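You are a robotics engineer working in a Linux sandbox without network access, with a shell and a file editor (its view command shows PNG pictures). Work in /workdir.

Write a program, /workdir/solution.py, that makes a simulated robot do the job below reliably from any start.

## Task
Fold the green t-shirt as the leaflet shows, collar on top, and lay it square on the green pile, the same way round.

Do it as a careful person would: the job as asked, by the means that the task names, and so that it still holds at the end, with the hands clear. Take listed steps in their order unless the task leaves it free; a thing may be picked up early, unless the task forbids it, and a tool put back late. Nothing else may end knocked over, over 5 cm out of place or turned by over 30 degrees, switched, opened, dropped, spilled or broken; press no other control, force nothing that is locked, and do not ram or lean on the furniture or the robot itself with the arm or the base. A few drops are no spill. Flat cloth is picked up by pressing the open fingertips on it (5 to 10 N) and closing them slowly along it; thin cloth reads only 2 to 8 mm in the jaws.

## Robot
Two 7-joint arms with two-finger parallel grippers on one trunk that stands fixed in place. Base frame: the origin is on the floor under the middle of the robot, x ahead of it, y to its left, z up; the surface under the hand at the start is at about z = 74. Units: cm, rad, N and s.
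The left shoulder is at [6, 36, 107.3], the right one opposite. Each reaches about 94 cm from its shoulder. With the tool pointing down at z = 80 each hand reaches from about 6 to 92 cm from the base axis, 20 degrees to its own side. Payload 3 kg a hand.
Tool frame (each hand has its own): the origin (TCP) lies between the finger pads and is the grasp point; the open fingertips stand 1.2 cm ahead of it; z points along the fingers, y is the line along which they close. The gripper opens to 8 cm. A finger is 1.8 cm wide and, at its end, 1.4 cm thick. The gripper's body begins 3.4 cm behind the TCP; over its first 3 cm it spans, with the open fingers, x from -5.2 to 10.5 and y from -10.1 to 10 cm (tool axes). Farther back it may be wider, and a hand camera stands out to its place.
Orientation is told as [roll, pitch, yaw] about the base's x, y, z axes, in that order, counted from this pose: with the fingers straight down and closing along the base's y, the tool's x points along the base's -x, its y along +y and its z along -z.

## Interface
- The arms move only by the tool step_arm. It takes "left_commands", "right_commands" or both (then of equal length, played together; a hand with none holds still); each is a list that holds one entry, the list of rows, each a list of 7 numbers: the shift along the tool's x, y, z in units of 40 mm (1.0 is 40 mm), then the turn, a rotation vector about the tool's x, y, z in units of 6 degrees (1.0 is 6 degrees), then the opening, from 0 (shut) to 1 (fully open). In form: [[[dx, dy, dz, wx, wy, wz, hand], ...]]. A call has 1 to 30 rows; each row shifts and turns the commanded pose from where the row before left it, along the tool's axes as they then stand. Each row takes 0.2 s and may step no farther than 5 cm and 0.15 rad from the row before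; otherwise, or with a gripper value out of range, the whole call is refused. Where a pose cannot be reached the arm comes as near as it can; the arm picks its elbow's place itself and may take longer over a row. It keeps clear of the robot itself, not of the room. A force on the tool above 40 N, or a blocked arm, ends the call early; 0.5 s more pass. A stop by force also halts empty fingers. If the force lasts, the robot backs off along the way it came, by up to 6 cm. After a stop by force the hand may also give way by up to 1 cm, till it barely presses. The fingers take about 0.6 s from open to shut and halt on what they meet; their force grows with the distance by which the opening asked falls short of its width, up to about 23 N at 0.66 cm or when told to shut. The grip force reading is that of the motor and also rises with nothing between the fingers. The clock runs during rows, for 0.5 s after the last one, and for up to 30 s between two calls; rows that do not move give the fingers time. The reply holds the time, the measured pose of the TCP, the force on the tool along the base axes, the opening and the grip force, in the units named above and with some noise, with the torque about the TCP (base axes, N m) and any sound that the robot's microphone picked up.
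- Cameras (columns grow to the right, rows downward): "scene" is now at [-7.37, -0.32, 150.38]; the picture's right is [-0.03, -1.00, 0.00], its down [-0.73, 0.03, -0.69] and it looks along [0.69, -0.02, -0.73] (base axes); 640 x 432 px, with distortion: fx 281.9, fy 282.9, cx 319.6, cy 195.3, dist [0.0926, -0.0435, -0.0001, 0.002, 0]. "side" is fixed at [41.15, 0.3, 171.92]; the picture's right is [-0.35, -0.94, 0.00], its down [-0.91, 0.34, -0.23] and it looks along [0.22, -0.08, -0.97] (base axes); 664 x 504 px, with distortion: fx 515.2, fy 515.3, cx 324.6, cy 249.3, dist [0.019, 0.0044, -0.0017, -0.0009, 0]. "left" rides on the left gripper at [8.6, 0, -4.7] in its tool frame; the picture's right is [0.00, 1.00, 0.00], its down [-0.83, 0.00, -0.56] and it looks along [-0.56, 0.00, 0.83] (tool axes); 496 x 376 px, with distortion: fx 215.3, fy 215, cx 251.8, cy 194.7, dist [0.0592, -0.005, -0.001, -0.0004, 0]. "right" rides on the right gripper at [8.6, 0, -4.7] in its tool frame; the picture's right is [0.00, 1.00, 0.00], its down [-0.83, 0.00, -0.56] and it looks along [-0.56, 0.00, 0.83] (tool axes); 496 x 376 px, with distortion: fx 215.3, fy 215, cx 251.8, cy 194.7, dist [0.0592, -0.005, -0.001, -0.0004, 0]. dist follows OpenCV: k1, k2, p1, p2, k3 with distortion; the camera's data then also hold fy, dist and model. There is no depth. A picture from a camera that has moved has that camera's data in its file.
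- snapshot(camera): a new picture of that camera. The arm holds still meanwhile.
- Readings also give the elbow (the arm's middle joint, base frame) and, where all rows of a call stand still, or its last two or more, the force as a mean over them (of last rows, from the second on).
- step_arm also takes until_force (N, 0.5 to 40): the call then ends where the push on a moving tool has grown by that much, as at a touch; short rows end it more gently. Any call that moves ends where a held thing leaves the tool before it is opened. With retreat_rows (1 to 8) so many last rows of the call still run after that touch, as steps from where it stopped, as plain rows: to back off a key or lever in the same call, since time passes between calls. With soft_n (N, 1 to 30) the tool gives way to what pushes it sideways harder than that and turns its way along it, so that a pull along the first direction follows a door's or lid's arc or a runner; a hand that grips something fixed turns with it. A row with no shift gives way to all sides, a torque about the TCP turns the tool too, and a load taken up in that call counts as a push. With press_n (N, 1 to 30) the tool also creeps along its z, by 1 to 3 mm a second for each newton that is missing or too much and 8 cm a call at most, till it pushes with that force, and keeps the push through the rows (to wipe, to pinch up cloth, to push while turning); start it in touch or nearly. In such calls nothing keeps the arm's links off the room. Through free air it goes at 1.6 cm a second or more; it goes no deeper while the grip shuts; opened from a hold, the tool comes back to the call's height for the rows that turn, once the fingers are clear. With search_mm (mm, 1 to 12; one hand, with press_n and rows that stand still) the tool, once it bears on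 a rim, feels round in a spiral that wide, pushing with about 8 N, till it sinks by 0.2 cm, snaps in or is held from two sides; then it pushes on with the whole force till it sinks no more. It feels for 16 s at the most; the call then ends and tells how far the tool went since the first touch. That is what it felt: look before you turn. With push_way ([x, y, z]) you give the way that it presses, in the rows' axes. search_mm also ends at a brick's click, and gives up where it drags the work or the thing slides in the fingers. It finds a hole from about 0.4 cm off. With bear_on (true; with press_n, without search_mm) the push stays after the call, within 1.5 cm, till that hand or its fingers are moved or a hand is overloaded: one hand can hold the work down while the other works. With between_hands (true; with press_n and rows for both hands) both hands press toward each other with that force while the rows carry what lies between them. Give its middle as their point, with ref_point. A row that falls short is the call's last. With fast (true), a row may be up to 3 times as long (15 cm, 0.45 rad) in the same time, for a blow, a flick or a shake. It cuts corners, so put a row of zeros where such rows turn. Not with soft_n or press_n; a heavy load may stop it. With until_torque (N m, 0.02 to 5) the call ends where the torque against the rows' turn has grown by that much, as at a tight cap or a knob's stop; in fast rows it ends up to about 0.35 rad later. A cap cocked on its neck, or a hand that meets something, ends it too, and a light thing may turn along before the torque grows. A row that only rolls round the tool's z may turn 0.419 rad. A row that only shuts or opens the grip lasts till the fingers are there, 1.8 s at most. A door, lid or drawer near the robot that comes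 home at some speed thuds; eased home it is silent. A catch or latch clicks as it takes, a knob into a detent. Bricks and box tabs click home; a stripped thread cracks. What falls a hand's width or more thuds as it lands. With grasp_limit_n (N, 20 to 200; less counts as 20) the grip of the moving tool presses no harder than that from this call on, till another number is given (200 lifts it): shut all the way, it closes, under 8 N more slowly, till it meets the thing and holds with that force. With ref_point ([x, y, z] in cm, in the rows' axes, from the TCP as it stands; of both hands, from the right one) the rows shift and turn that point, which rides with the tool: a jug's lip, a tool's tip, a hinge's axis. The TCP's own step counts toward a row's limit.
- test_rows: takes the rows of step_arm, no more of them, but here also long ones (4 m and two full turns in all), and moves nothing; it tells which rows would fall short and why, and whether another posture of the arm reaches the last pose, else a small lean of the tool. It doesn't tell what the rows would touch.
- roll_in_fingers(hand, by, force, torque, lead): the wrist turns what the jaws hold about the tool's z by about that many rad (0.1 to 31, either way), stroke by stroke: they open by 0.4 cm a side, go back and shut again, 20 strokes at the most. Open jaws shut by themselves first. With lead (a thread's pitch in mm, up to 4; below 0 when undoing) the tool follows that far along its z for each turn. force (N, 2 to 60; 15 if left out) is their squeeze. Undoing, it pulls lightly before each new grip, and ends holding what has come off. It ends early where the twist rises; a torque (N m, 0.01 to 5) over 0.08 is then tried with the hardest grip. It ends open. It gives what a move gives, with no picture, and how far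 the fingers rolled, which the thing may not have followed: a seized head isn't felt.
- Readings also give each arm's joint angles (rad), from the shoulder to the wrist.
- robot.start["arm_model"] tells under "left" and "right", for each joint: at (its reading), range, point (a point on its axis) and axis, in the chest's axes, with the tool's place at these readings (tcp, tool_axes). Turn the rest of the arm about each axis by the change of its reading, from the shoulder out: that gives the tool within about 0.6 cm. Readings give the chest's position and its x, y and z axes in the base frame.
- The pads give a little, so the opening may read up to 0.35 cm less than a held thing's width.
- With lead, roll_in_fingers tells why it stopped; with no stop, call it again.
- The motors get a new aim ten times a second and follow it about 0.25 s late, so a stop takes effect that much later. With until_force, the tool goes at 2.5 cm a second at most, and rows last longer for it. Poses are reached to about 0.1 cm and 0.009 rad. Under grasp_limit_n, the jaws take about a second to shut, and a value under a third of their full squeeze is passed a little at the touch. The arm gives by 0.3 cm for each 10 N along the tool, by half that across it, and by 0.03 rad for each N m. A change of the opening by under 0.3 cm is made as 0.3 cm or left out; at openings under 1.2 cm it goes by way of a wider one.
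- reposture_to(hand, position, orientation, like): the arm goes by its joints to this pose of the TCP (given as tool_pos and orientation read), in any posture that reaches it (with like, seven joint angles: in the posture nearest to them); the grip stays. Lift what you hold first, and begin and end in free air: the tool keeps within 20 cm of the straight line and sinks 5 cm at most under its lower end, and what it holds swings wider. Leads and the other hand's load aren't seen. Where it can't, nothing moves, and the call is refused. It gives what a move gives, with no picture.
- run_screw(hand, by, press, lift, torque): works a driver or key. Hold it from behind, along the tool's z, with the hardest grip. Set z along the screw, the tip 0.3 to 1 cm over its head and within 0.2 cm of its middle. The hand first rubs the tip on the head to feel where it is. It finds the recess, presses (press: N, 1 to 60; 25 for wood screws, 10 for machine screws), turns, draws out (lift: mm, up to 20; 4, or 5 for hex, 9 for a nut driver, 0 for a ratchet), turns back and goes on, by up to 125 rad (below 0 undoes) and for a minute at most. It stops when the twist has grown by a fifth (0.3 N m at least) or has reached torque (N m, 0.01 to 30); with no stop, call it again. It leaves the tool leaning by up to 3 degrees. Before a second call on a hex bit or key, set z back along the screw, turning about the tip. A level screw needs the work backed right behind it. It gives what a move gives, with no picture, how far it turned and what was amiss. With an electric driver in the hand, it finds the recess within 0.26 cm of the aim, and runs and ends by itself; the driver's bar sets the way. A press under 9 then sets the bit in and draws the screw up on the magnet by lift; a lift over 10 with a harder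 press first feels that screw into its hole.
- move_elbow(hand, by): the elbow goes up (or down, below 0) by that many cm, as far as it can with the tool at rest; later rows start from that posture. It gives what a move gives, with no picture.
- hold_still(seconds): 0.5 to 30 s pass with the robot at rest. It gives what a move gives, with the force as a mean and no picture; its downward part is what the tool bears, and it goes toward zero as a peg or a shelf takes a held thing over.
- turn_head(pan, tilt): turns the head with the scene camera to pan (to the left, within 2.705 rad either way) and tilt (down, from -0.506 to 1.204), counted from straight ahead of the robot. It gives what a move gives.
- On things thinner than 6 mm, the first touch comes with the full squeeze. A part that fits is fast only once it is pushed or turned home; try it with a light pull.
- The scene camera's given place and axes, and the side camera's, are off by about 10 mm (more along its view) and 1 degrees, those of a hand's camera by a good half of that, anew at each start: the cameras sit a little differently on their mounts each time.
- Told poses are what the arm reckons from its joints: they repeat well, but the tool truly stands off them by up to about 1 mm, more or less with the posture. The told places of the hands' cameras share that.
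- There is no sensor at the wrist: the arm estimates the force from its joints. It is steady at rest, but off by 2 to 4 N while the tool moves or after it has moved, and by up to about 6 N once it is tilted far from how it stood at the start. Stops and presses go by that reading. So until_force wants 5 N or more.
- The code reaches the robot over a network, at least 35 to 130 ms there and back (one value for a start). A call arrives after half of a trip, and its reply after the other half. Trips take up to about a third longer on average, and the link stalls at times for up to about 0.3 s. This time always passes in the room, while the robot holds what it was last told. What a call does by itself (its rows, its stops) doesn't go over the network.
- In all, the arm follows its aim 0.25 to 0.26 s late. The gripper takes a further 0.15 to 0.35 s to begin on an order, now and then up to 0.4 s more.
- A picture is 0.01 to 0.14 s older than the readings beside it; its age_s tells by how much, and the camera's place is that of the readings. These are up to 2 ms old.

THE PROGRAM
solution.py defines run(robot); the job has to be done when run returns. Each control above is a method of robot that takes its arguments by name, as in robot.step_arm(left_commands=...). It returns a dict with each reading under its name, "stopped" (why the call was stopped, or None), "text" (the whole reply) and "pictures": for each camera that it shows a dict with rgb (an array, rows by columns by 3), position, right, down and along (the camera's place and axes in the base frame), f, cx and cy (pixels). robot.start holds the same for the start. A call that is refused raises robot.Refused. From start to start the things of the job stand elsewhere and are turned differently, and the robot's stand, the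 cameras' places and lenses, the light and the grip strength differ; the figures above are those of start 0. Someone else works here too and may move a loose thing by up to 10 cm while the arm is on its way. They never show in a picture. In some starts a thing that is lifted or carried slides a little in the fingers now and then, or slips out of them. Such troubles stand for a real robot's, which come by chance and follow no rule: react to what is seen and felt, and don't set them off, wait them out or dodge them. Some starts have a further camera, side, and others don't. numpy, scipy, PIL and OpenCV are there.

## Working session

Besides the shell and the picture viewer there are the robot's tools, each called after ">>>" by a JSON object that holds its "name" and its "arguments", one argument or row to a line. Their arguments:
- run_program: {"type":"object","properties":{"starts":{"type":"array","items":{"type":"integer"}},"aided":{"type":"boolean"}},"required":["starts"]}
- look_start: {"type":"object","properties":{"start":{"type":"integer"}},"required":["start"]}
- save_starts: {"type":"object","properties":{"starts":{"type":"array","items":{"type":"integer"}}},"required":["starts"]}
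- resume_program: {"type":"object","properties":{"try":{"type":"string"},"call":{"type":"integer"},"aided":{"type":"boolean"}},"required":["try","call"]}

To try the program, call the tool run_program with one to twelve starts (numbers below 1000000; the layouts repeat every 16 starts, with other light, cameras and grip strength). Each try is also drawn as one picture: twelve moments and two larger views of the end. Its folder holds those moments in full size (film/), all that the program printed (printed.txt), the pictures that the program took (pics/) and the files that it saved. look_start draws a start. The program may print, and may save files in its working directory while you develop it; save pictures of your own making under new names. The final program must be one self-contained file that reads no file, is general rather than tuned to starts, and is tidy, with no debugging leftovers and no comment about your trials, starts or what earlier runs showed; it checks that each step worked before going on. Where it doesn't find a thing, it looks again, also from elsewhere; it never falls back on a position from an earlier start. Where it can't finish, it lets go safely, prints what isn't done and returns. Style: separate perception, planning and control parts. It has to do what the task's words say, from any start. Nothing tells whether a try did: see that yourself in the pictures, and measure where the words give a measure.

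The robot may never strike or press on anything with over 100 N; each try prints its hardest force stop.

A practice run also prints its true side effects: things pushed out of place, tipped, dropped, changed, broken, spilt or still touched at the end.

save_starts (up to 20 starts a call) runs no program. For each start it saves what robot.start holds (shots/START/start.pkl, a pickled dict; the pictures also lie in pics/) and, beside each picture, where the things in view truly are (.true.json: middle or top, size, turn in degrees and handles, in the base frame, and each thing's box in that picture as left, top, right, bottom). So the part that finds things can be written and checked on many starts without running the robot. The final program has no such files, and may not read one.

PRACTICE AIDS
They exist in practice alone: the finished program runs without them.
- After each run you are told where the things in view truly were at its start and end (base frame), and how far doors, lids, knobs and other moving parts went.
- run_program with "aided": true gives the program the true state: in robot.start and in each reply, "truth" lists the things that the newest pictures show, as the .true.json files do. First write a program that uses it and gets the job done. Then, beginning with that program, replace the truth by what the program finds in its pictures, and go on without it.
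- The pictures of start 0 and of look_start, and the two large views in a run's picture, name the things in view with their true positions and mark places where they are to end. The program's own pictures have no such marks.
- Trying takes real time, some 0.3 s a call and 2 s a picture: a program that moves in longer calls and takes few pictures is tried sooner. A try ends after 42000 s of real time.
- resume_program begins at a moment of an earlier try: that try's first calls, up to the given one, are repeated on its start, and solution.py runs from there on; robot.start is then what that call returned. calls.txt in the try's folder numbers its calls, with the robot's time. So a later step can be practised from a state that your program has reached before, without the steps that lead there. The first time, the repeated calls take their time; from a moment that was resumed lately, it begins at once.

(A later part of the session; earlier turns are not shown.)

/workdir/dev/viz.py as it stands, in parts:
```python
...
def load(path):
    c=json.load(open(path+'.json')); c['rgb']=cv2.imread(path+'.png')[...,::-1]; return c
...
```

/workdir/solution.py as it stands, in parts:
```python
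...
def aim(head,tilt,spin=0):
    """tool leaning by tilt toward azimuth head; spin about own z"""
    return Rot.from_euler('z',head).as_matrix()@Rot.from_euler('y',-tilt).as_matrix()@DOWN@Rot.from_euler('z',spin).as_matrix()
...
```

View /workdir/pics/a.png

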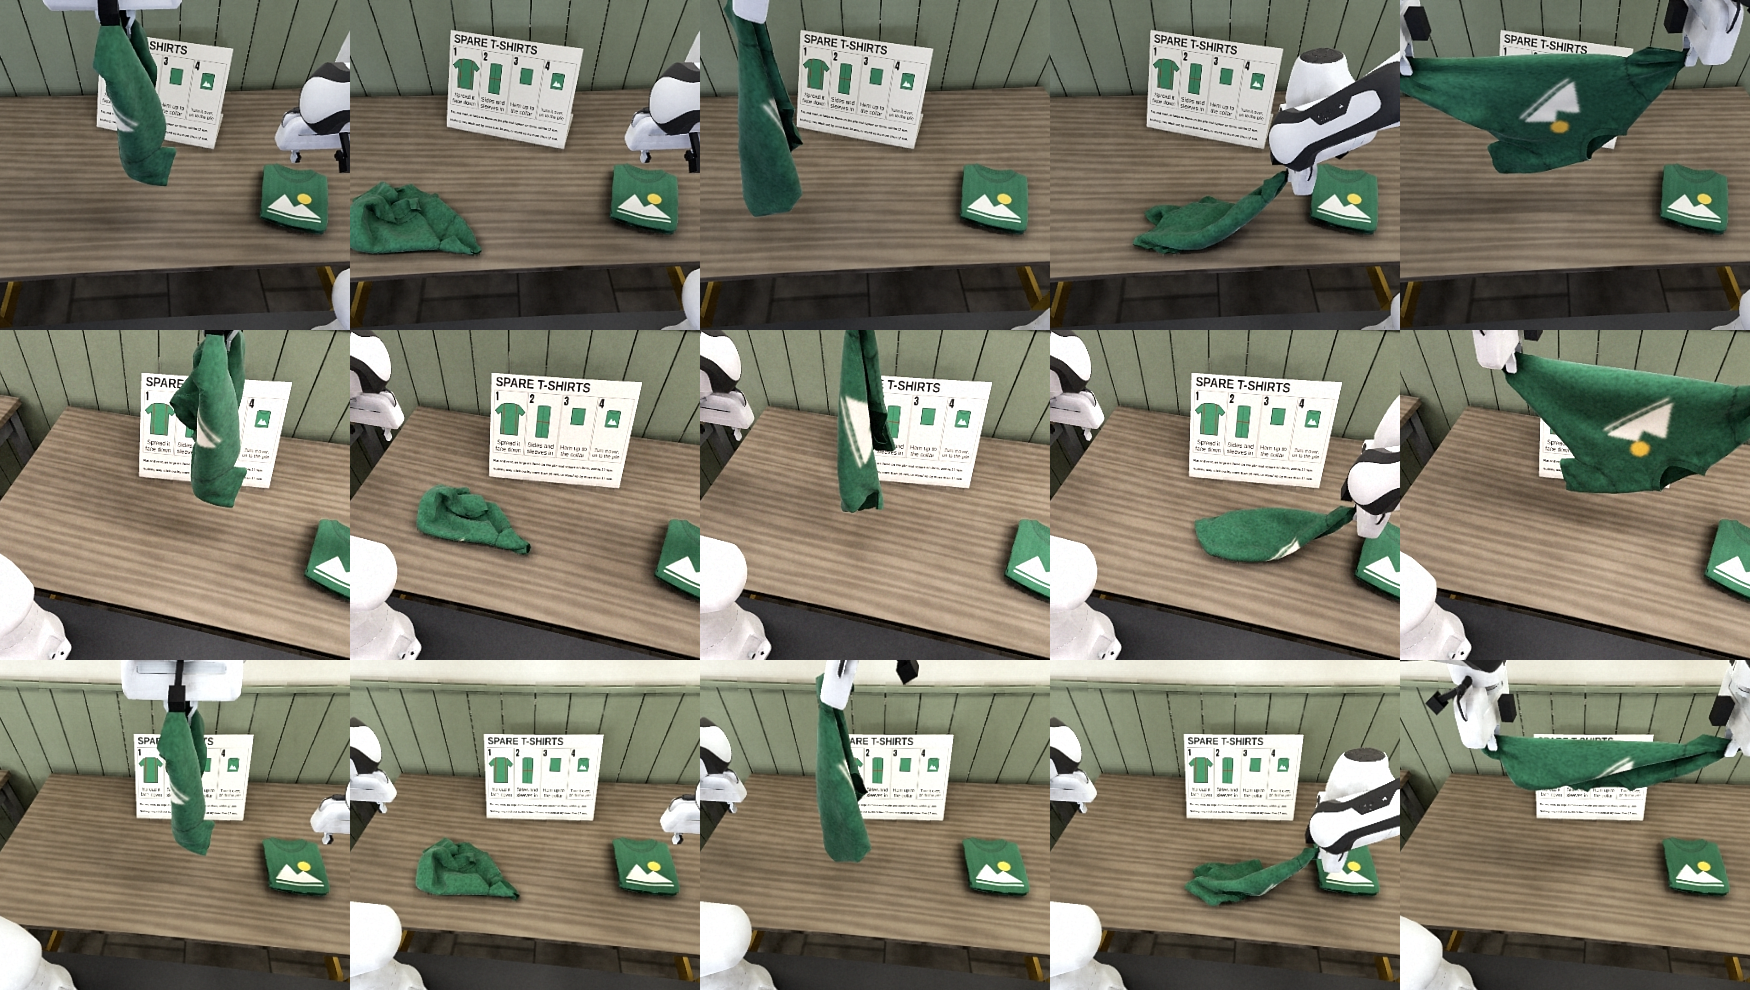

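```bash
cd /workdir/dev
cat > ctl.py <<'EOF'
import time, pickle
import numpy as np, cv2
from scipy.spatial.transform import Rotation

HANDS = ('left', 'right')
SHOULDER = {'left': np.array([6.0, 36.0, 107.3]), 'right': np.array([6.0, -36.0, 107.3])}
YAW_RANGE = {'left': (-3.4, 1.8), 'right': (-1.8, 3.4)}
DOWN = np.diag([-1.0, 1.0, -1.0])
TIP = 1.2

def unit(v):
    v = np.asarray(v, float)
    return v / max(np.linalg.norm(v), 1e-9)
def heading(v): return float(np.arctan2(v[1], v[0]))
def along(a): return np.array([np.cos(a), np.sin(a)])
def across(v): return np.array([-v[1], v[0]])
def wrap(a): return (a + np.pi) % (2 * np.pi) - np.pi
def at(xy, z): return np.array([xy[0], xy[1], z], float)
def other(hand): return 'right' if hand == 'left' else 'left'
def bearing(hand, p): return heading(np.asarray(p)[:2] - SHOULDER[hand][:2])

def tool_axes(yaw, lean):
    return Rotation.from_rotvec([lean[1], -lean[0], 0]).as_matrix() @ Rotation.from_euler('z', yaw).as_matrix() @ DOWN

def wrist_span(hand, p, lean):
    z = tool_axes(0, lean)[:, 2]
    flange = np.asarray(p) - 21.0 * z - SHOULDER[hand]
    out = at(unit(flange[:2]), 0)
    return float(np.linalg.norm(flange - 8.8 * unit(out - (out @ z) * z)))

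def needed_lean(hand, p, way=None, most=1.2):
    out = along(bearing(hand, p))
    way = out if way is None else way * np.sign(way @ out + 1e-9)
    span = wrist_span(hand, p, (0, 0))
    if 24.5 <= span <= 69.5:
        return np.zeros(2)
    sign = 1 if span > 40 else -1
    for t in np.arange(0.02, most, 0.02):
        if 24.5 <= wrist_span(hand, p, sign * t * way) <= 69.5:
            break
    return sign * t * way

class Pose:
    def __init__(self, p=None, yaw=None, grip=None, lean=None):
        self.p, self.yaw, self.grip, self.lean = p, yaw, grip, lean

class Arms:
    def __init__(self, robot):
        self.robot, self.reading = robot, robot.start
        self.aim = {}
        for hand in HANDS:
            self._sync(hand)
            self.aim[hand][6] = 0.0 if self.reading[hand + '_grip_force'] > 5 else self.width(hand) / 8
    def position(self, hand): return np.array(self.reading[hand + '_tool_pos'], float)
    def width(self, hand): return float(self.reading[hand + '_gripper_width'])
    def yaw(self, hand): return float(self.aim[hand][3])
    def _sync(self, hand):
        axes = Rotation.from_euler('xyz', self.reading[hand + '_orientation']).as_matrix() @ DOWN
        z = axes[:, 2]
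        lean = unit(z[:2]) * np.arccos(np.clip(-z[2], -1, 1))
        yaw = heading((tool_axes(0, lean) @ DOWN).T @ axes @ DOWN[:, 0])
        p = self.position(hand)
        middle = bearing(hand, p) + np.mean(YAW_RANGE[hand])
        grip = self.aim[hand][6] if hand in self.aim else 1.0
        self.aim[hand] = np.r_[p, middle + wrap(yaw - middle), lean, grip]
    def yaws(self, hand, p, yaw, period=np.pi):
        low, high = np.array(YAW_RANGE[hand]) + bearing(hand, p)
        options = [yaw + k * period for k in range(-4, 5) if low <= yaw + k * period <= high]
        return sorted(options, key=lambda a: abs(a - self.yaw(hand)))
    def _knots(self, hand, poses):
        knots = [self.aim[hand]]
        for q in poses:
            last = knots[-1]
            p = last[:3] if q.p is None else np.asarray(q.p, float)
            lean = q.lean if q.lean is not None else last[4:6] if q.p is None else needed_lean(hand, p)
            knots.append(np.r_[p, last[3] if q.yaw is None else q.yaw, lean, last[6] if q.grip is None else q.grip])
        return np.array(knots)
    def _sample(self, ways, speed, ease):
        knots = {h: self._knots(h, w if isinstance(w, list) else [w]) for h, w in ways.items()}
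        steps = np.array([np.diff(k, axis=0) for k in knots.values()])
        turn = np.abs(steps[..., 3]) + np.linalg.norm(steps[..., 4:6], axis=-1)
        spans = np.maximum(np.linalg.norm(steps[..., :3], axis=-1) / (0.2 * speed), turn / (0.36 if speed > 24 else 0.14))
        marks = np.r_[0, np.cumsum(np.maximum(spans.max(0), 1e-3))]
        n = int(np.ceil(marks[-1] + (1.0 if ease else 0.0)))
        pace = np.ones(n)
        if ease: pace[[0, -1]] = 0.5
        ticks = np.cumsum(pace) / pace.sum() * marks[-1]
        return {h: np.stack([np.interp(ticks, marks, c) for c in k.T], 1) for h, k in knots.items()}
    def _rows(self, hand, states):
        rows, last = [], self.aim[hand]
        for s in states:
            a, b = tool_axes(last[3], last[4:6]), tool_axes(s[3], s[4:6])
            turn = Rotation.from_matrix(a.T @ b).as_rotvec()
            rows.append([float(v) for v in np.r_[a.T @ (s[:3] - last[:3]) / 4, turn / np.radians(6), np.clip(s[6], 0, 1)]])
            last = s
        return rows
    def _play(self, states, **options):
        total = len(next(iter(states.values())))
        for i in range(0, total, 30):
            rows = {h + '_commands': [self._rows(h, s[i:i + 30])] for h, s in states.items()}
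            self.reading = self.robot.step_arm(**rows, **options)
            stopped = self.reading['stopped']
            for h, s in states.items():
                self.aim[h] = s[i:i + 30][-1].copy()
                if stopped or 'press_n' in options or np.linalg.norm(self.aim[h][:3] - self.position(h)) > 1.0:
                    self._sync(h)
            if stopped:
                return stopped
        return None
    def move(self, ways, speed=40.0, ease=True, **options):
        if speed > 24: options['fast'] = True
        return self._play(self._sample(ways, speed, ease), **options)
    def grip(self, hands, *openings, **options):
        return self._play({h: np.array([np.r_[self.aim[h][:6], g] for g in openings]) for h in hands}, **options)
EOF
cat > devlog.py <<'EOF'
class Spy:
    """dev only: logs every call"""
    def __init__(s, robot):
        s._r=robot; s.start=robot.start; s.Refused=robot.Refused; s.t0=time.time(); s.n=0; s.f=open('log.txt','w'); s.truth=robot.start.get('truth'); s.pics=[]; s.tag=''; s.data={}
    def say(s,*a):
        print(*a,file=s.f); s.f.flush()
    def tee(s):
        for t in s.truth or []:
            if t['name']=='green t-shirt': s._tee=t
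        return getattr(s,'_tee',None)
    def __getattr__(s,name):
        if name.startswith('_'): raise AttributeError(name)
        fn=getattr(s._r,name)
        def call(**kw):
            r=fn(**kw); s.n+=1
            if r.get('truth'): s.truth=r['truth']
            t=s.tee()
            if name=='snapshot':
                c=kw['camera']; p=dict(r['pictures'][c]); s.say(f'#{s.n} snap {c} [{s.tag}] pic{len(s.pics)}')
                p['png']=cv2.imencode('.png',np.ascontiguousarray(p.pop('rgb')[...,::-1]))[1]; p.update(cam=c,tag=s.tag,tee=t,n=s.n,truth=s.truth,reading=getattr(s,'_last',None)); s.pics.append(p)
                pickle.dump(s.pics,open('pics.pkl','wb'))
            elif 'left_tool_pos' in r:
                s._last={k:v for k,v in r.items() if k not in('pictures','text','truth')}
                hs=[h for h in('left','right') if h+'_commands' in kw or kw.get('hand')==h]
                s.say(f"#{s.n} {time.time()-s.t0:.0f}s clk{r['clock']} [{s.tag}] {name if name!='step_arm' else ''} "+' '.join(f"{h[0].upper()}{np.round(r[h+'_tool_pos'],1).tolist()} F{r[h+'_contact_force']} w{r[h+'_gripper_width']}" for h in hs)+(f" STOP {r['stopped'][:90]}" if r['stopped'] else ''))
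                extra=[l for l in r['text'].split('\n') if ':' not in l[:32] or 'sound' in l or 'short' in l]
                extra=[l for l in extra if 'joints allow' not in l and not l.startswith('stopped')]
                if extra: s.say('      TEXT',extra)
                if t: s.say('        T',t['own_corners'],t['neck'],t['top_z'],t['lies_open'])
            return r
        return call
EOF
cat > e3.py <<'EOF'
LAY={(60,0):(0,29,85,-11),(44,14):(5,19,67,-15),(49,7):(6,22,71,-22),(46,5):(8,19,64,-23),(53,4):(9,29,75,-27),(59,-1):(12,26,72,-15),(46,-10):(13,19,62,-35),(59,-17):(15,27,85,-31)}
Z=74.0
PARK={'left':np.array([35,55,108.]),'right':np.array([35,-55,108.])}
def park(A,*hands): A.move({h:[Pose(at(A.position(h),max(95,A.position(h)[2]))),Pose(PARK[h],bearing(h,PARK[h])*0.5)] for h in hands},speed=60)
def look(S,A,h,c,tag,hgt=42,yaw=None):
    S.tag=tag
    yaw=bearing(h,c) if yaw is None else yaw
    p=at(c-along(yaw)*3,Z+hgt-7)
    lean=-0.3*along(yaw)
    while wrist_span(h,p,lean)>69: p[:2]-=along(yaw); lean*=0.93
    while wrist_span(h,p,lean)<25: p[:2]+=along(yaw)
    A.move({h:[Pose(at(A.position(h),max(88,A.position(h)[2]))),Pose(p,yaw,1,lean)]},speed=60); S.snapshot(camera=h)
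def corners(S):
    t=S.tee(); return np.array(t['own_corners']+[t['neck']])
def pinch(S,A,spots,opening=4.0,force=5):
    """spots: hand->(xy, closing dir, yaw or None)"""
    ways={}
    for h,(p,c,yaw) in spots.items():
        if yaw is None: yaw=A.yaws(h,p,heading(c)-np.pi/2)[0]
        lean=needed_lean(h,at(p,Z+TIP),across(c),0.32)
        ways[h]=[Pose(at(A.position(h),max(84,A.position(h)[2]))),Pose(at(p,84),yaw,opening/8,lean),Pose(at(p,Z+TIP+1.8),lean=lean)]
    A.move(ways,speed=45)
    for h,(p,c,yaw) in spots.items():
        A.move({h:Pose(at(p,Z+TIP-0.4),lean=A.aim[h][4:6])},speed=2.5,ease=False,until_force=force)
    A.grip(list(spots),0)
def let_go(A,hands,opening=3.0):
    A.grip(hands,opening/8)
    A.move({h:Pose(A.aim[h][:3]+[0,0,9],lean=A.aim[h][4:6]) for h in hands},speed=24)
def rope(S,A,h,start,way,top,keep):
    A.move({h:[Pose(at(A.position(h),92)),Pose(at(start,top))]},speed=40)
    S.tag='hang'; S.snapshot(camera='scene')
    oc=corners(S)[:4]; k=np.argmin(oc[:,2]); L=top-oc[k,2]
    run_=min(L-5,keep)
    A.move({h:[Pose(at(start,Z+L)),Pose(at(start+way*(run_+4),Z+L-run_))]},speed=28)
    return k
def arc(p,q,h,z1,n=6):
    return [at(p+(q-p)*(1-np.cos(t))/2,Z+TIP+h*np.sin(t)+(z1-TIP)*t/np.pi) for t in np.linspace(0,np.pi,n+1)[1:]]
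def run(robot):
    S=Spy(robot); A=Arms(S)
    c=np.array(S.tee()['centre'][:2]); lay,edge,leaf,pl=LAY[(int(c[0]),int(c[1]))]
    var={13:0,8:0,9:1,15:2,6:1,0:2,5:3,12:3}[lay]
    S.say('layout',lay,'var',var)
    pile=np.array([t['centre'] for t in S.truth if t['name'].startswith('folded')][0][:2])
    S.tag='survey'; park(A,*HANDS); S.snapshot(camera='scene')
    for k,(dx,y,z,yaw,lx,ly) in enumerate([(42,22,106,-0.3,-0.15,0),(50,22,100,-1.5,0,0.1),(38,30,100,0.5,0.0,-0.3),(60,24,104,-2.3,0,-0.1)]):
        S.tag=f'cal{k}'
        A.move({h:Pose([dx,s*y,z],s*yaw,1,np.array([lx,s*ly])) for h,s in zip(HANDS,(1,-1))},speed=60)
        for h in HANDS: S.snapshot(camera=h)
    park(A,'right'); S.tag='heap'
    A.move({'left':[Pose(at(c,92),-0.6,1),Pose(at(c,78.5))]},speed=30); A.grip(['left'],0)
    x0=edge+22; y0=max(pl+16,-5); st=np.array([x0,y0])
    k=rope(S,A,'left',st,np.array([0,1.]),120,40); let_go(A,['left'],7)
    look(S,A,'left',st+[0,8],'rope1')
    S.tag='tip1'; oc=corners(S); p=oc[k,:2]+[0,1.5]
    pinch(S,A,{'left':(p,np.array([1.,0]),-np.pi/2)})
    rope(S,A,'left',st,np.array([0,1.]),130,30)
    look(S,A,'right',st,'rope2',30)
    oc=corners(S); S.tag='tip2'; k=int(np.argmin(oc[:4,1])); p=oc[k,:2]+[0,1.0]
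    pinch(S,A,{'right':(p,np.array([1.,0]),np.pi/2)},3.0)
    yc=max(pl+27,0); xs=edge+24
    def stretch():
        S.tag='stretch'
        A.move({'left':[Pose(at(A.position('left'),100)),Pose([xs,yc+21,118],-np.pi/2)],'right':[Pose(at(A.position('right'),95)),Pose([xs,yc-21,118],np.pi/2)]},speed=35)
        A.move({'left':Pose([xs,yc+26,118]),'right':Pose([xs,yc-26,118])},speed=2.5,ease=False,until_force=5)
        S.snapshot(camera='scene')
        oc=corners(S); return [[i for i in range(4) if np.linalg.norm(oc[i]-A.position(h))<5.5] for h in HANDS]
    def lay_down(x1,drop):
        S.tag='lay'
        ys={h:A.position(h)[1]-s*0.7 for h,s in zip(HANDS,(1,-1))}
        x0=min(x1+drop+2,leaf-8)
        A.move({h:[Pose([x0,ys[h],Z+drop+2]),Pose([x0-12,ys[h],Z+drop-9]),Pose([x1+8,ys[h],Z+5]),Pose([x1,ys[h],Z+TIP+.6])] for h in HANDS},speed=22)
    held=stretch(); S.say('held',held)
    if held[1]!=[2]:
        lay_down(edge+8,30); let_go(A,['right'])
        look(S,A,'right',np.array([edge+24,yc-5]),'diag')
        oc=corners(S); d=unit(oc[4,:2]-oc[2,:2]); S.tag='tip3'
        pinch(S,A,{'right':(oc[2,:2]+1.5*d,across(d),A.yaws('right',oc[2],heading(d),2*np.pi)[0])},3.0)
        held=stretch(); S.say('held',held)
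    lay_down(edge+10,33); let_go(A,HANDS)
    park(A,'right'); cen=np.array([edge+23,yc]); look(S,A,'left',cen,'flat')
    if held!=[[3],[2]]: return
    oc=corners(S)[:,:2]; o=(oc[0]+oc[1])/2; u=unit(oc[4]-o); v=across(u)
    S.say('frame',[np.round([(q-o)@u,(q-o)@v],1).tolist() for q in oc])
    for hem,sl,h in ((1,2,'right'),(0,3,'left')):
        oc=corners(S)[:,:2]; s=np.sign((oc[sl]-o)@v); n=v*s
        def mirror(p): return p-n*(2*((p-o)@n-9.0))
        def fold(spots,tag):
            S.tag=tag; pinch(S,A,{g:(p,cl,None) for g,(p,cl) in spots.items()},3.5)
            A.move({g:[Pose(q) for q in arc(p,mirror(p),max(2.5,0.6*((p-o)@n-9)),2.2)] for g,(p,cl) in spots.items()},speed=15)
            S.snapshot(camera='scene'); let_go(A,list(spots))
        ph=oc[hem]-n*1.0+u*1.5; d=unit(oc[4]-oc[sl]); ps=oc[sl]+d*1.5-u*1.0; pm=oc[hem]-n*1.0+u*17
        if var==0: fold({h:(ph,n),other(h):(ps,u)},'both')
        else:
            for nm in {1:('sleeve','hem'),2:('hem','sleeve'),3:('mid','sleeve')}[var]:
                oc=corners(S)[:,:2]
                if nm=='sleeve':
                    q=oc[sl]+d*1.5-u*1.0; S.tag=nm; pinch(S,A,{h:(q,u,None)},3.5)
                    A.move({h:[Pose(w) for w in arc(q,mirror(ps),8,2.4)]},speed=15); let_go(A,[h])
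                else: fold({h:(oc[hem]-n*1.0+u*1.5 if nm=='hem' else pm,n)},nm)
                look(S,A,h,cen,'after '+nm)
        if var==0: park(A,other(h)); look(S,A,h,cen,'after both')
        park(A,h)
EOF
cat ctl.py devlog.py e3.py > ../solution.py
cat > fake.py <<'EOF'
"""kinematics-only stand-in for smoke tests"""
import numpy as np, pickle, sys, importlib.util, json, os
from scipy.spatial.transform import Rotation as Rot
D=np.diag([-1.,1,-1])
class Fake:
    class Refused(Exception): pass
    def __init__(s,i):
        s.start=pickle.load(open(f'/workdir/shots/{i}/start.pkl','rb')); s.start['truth']=json.load(open(f'/workdir/shots/{i}/pics/000_scene.true.json'))['things']
        s.r=dict(s.start); s.clock=0
    def step_arm(s,fast=False,**kw):
        r=dict(s.r)
        for h in('left','right'):
            if h+'_commands' not in kw: continue
            rows=kw[h+'_commands'][0]; assert 1<=len(rows)<=30
            p=np.array(r[h+'_tool_pos'],float); R=Rot.from_euler('xyz',r[h+'_orientation']).as_matrix()@D
            for w in rows:
                w=np.array(w); m=3 if fast else 1
                assert np.linalg.norm(w[:3])*4<=5*m+1e-6 and np.linalg.norm(w[3:6])*np.radians(6)<=.15*m+1e-6,(w,fast)
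                p=p+R@w[:3]*4; R=R@Rot.from_rotvec(w[3:6]*np.radians(6)).as_matrix()
            r[h+'_tool_pos']=p.tolist(); r[h+'_orientation']=Rot.from_matrix(R@D).as_euler('xyz').tolist(); r[h+'_gripper_width']=max(.4,8*w[6])
        s.clock+=.2*len(rows)+.5; r['clock']=round(s.clock,1); s.r=r; return r
    def snapshot(s,camera): return {'pictures':{camera:s.start['pictures'][camera]},'stopped':None}
if __name__=='__main__':
    sp=importlib.util.spec_from_file_location('sol','/workdir/solution.py'); m=importlib.util.module_from_spec(sp); sp.loader.exec_module(m)
    os.makedirs('/tmp/f',exist_ok=True); os.chdir('/tmp/f')
    for i in sys.argv[1:]: m.run(Fake(int(i)))
EOF
sed 's/if held!=\[\[3\],\[2\]\]: return//' -i ../solution.py; python3 fake.py 13 9 15 5 0; grep -v " T " /tmp/f/log.txt | cut -c1-150 | tail -30; cat ctl.py devlog.py e3.py > ../solution.py
```

```text
#62 0s clk75.2 [hem]  R[77.5, -4.5, 85.2] F[0.0, 0.0, 0.0] w3.0
#63 0s clk76.7 [after hem]  R[50.0, 13.8, 109.0] F[0.0, 0.0, 0.0] w8.0
#64 snap right [after hem] pic18
#65 0s clk78.6 [sleeve]  R[69.6, -2.0, 77.0] F[0.0, 0.0, 0.0] w3.5
#66 0s clk80.1 [sleeve]  R[69.6, -2.0, 74.8] F[0.0, 0.0, 0.0] w3.5
#67 0s clk80.8 [sleeve]  R[69.6, -2.0, 74.8] F[0.0, 0.0, 0.0] w0.4
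#68 0s clk82.7 [sleeve]  R[74.7, -2.5, 76.4] F[0.0, 0.0, 0.0] w0.4
#69 0s clk83.4 [sleeve]  R[74.7, -2.5, 76.4] F[0.0, 0.0, 0.0] w3.0
#70 0s clk84.5 [sleeve]  R[74.7, -2.5, 85.4] F[0.0, 0.0, 0.0] w3.0
#71 0s clk86.0 [after sleeve]  R[50.0, 13.8, 109.0] F[0.0, 0.0, 0.0] w8.0
#72 snap right [after sleeve] pic19
#73 0s clk88.1 [after sleeve]  R[35.0, -55.0, 108.0] F[0.0, 0.0, 0.0] w8.0
#74 0s clk90.0 [hem]  L[59.3, -5.2, 77.0] F[0.0, 0.0, 0.0] w3.5
#75 0s clk91.5 [hem]  L[59.3, -5.2, 74.8] F[0.0, 0.0, 0.0] w3.5
#76 0s clk92.2 [hem]  L[59.3, -5.2, 74.8] F[0.0, 0.0, 0.0] w0.4
#77 0s clk93.9 [hem]  L[48.3, -4.1, 76.2] F[0.0, 0.0, 0.0] w0.4
#78 snap scene [hem] pic20
#79 0s clk94.6 [hem]  L[48.3, -4.1, 76.2] F[0.0, 0.0, 0.0] w3.0
#80 0s clk95.7 [hem]  L[48.3, -4.1, 85.2] F[0.0, 0.0, 0.0] w3.0
#81 0s clk97.4 [after hem]  L[49.2, 17.2, 109.0] F[0.0, 0.0, 0.0] w8.0
#82 snap left [after hem] pic21
#83 0s clk99.3 [sleeve]  L[53.0, -3.8, 77.0] F[0.0, 0.0, 0.0] w3.5
#84 0s clk100.8 [sleeve]  L[53.0, -3.8, 74.8] F[0.0, 0.0, 0.0] w3.5
#85 0s clk101.5 [sleeve]  L[53.0, -3.8, 74.8] F[0.0, 0.0, 0.0] w0.4
#86 0s clk103.4 [sleeve]  L[54.8, -4.0, 76.4] F[0.0, 0.0, 0.0] w0.4
#87 0s clk104.1 [sleeve]  L[54.8, -4.0, 76.4] F[0.0, 0.0, 0.0] w3.0
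#88 0s clk105.2 [sleeve]  L[54.8, -4.0, 85.4] F[0.0, 0.0, 0.0] w3.0
#89 0s clk106.5 [after sleeve]  L[49.2, 17.2, 109.0] F[0.0, 0.0, 0.0] w8.0
#90 snap left [after sleeve] pic22
#91 0s clk108.2 [after sleeve]  L[35.0, 55.0, 108.0] F[0.0, 0.0, 0.0] w8.0
```

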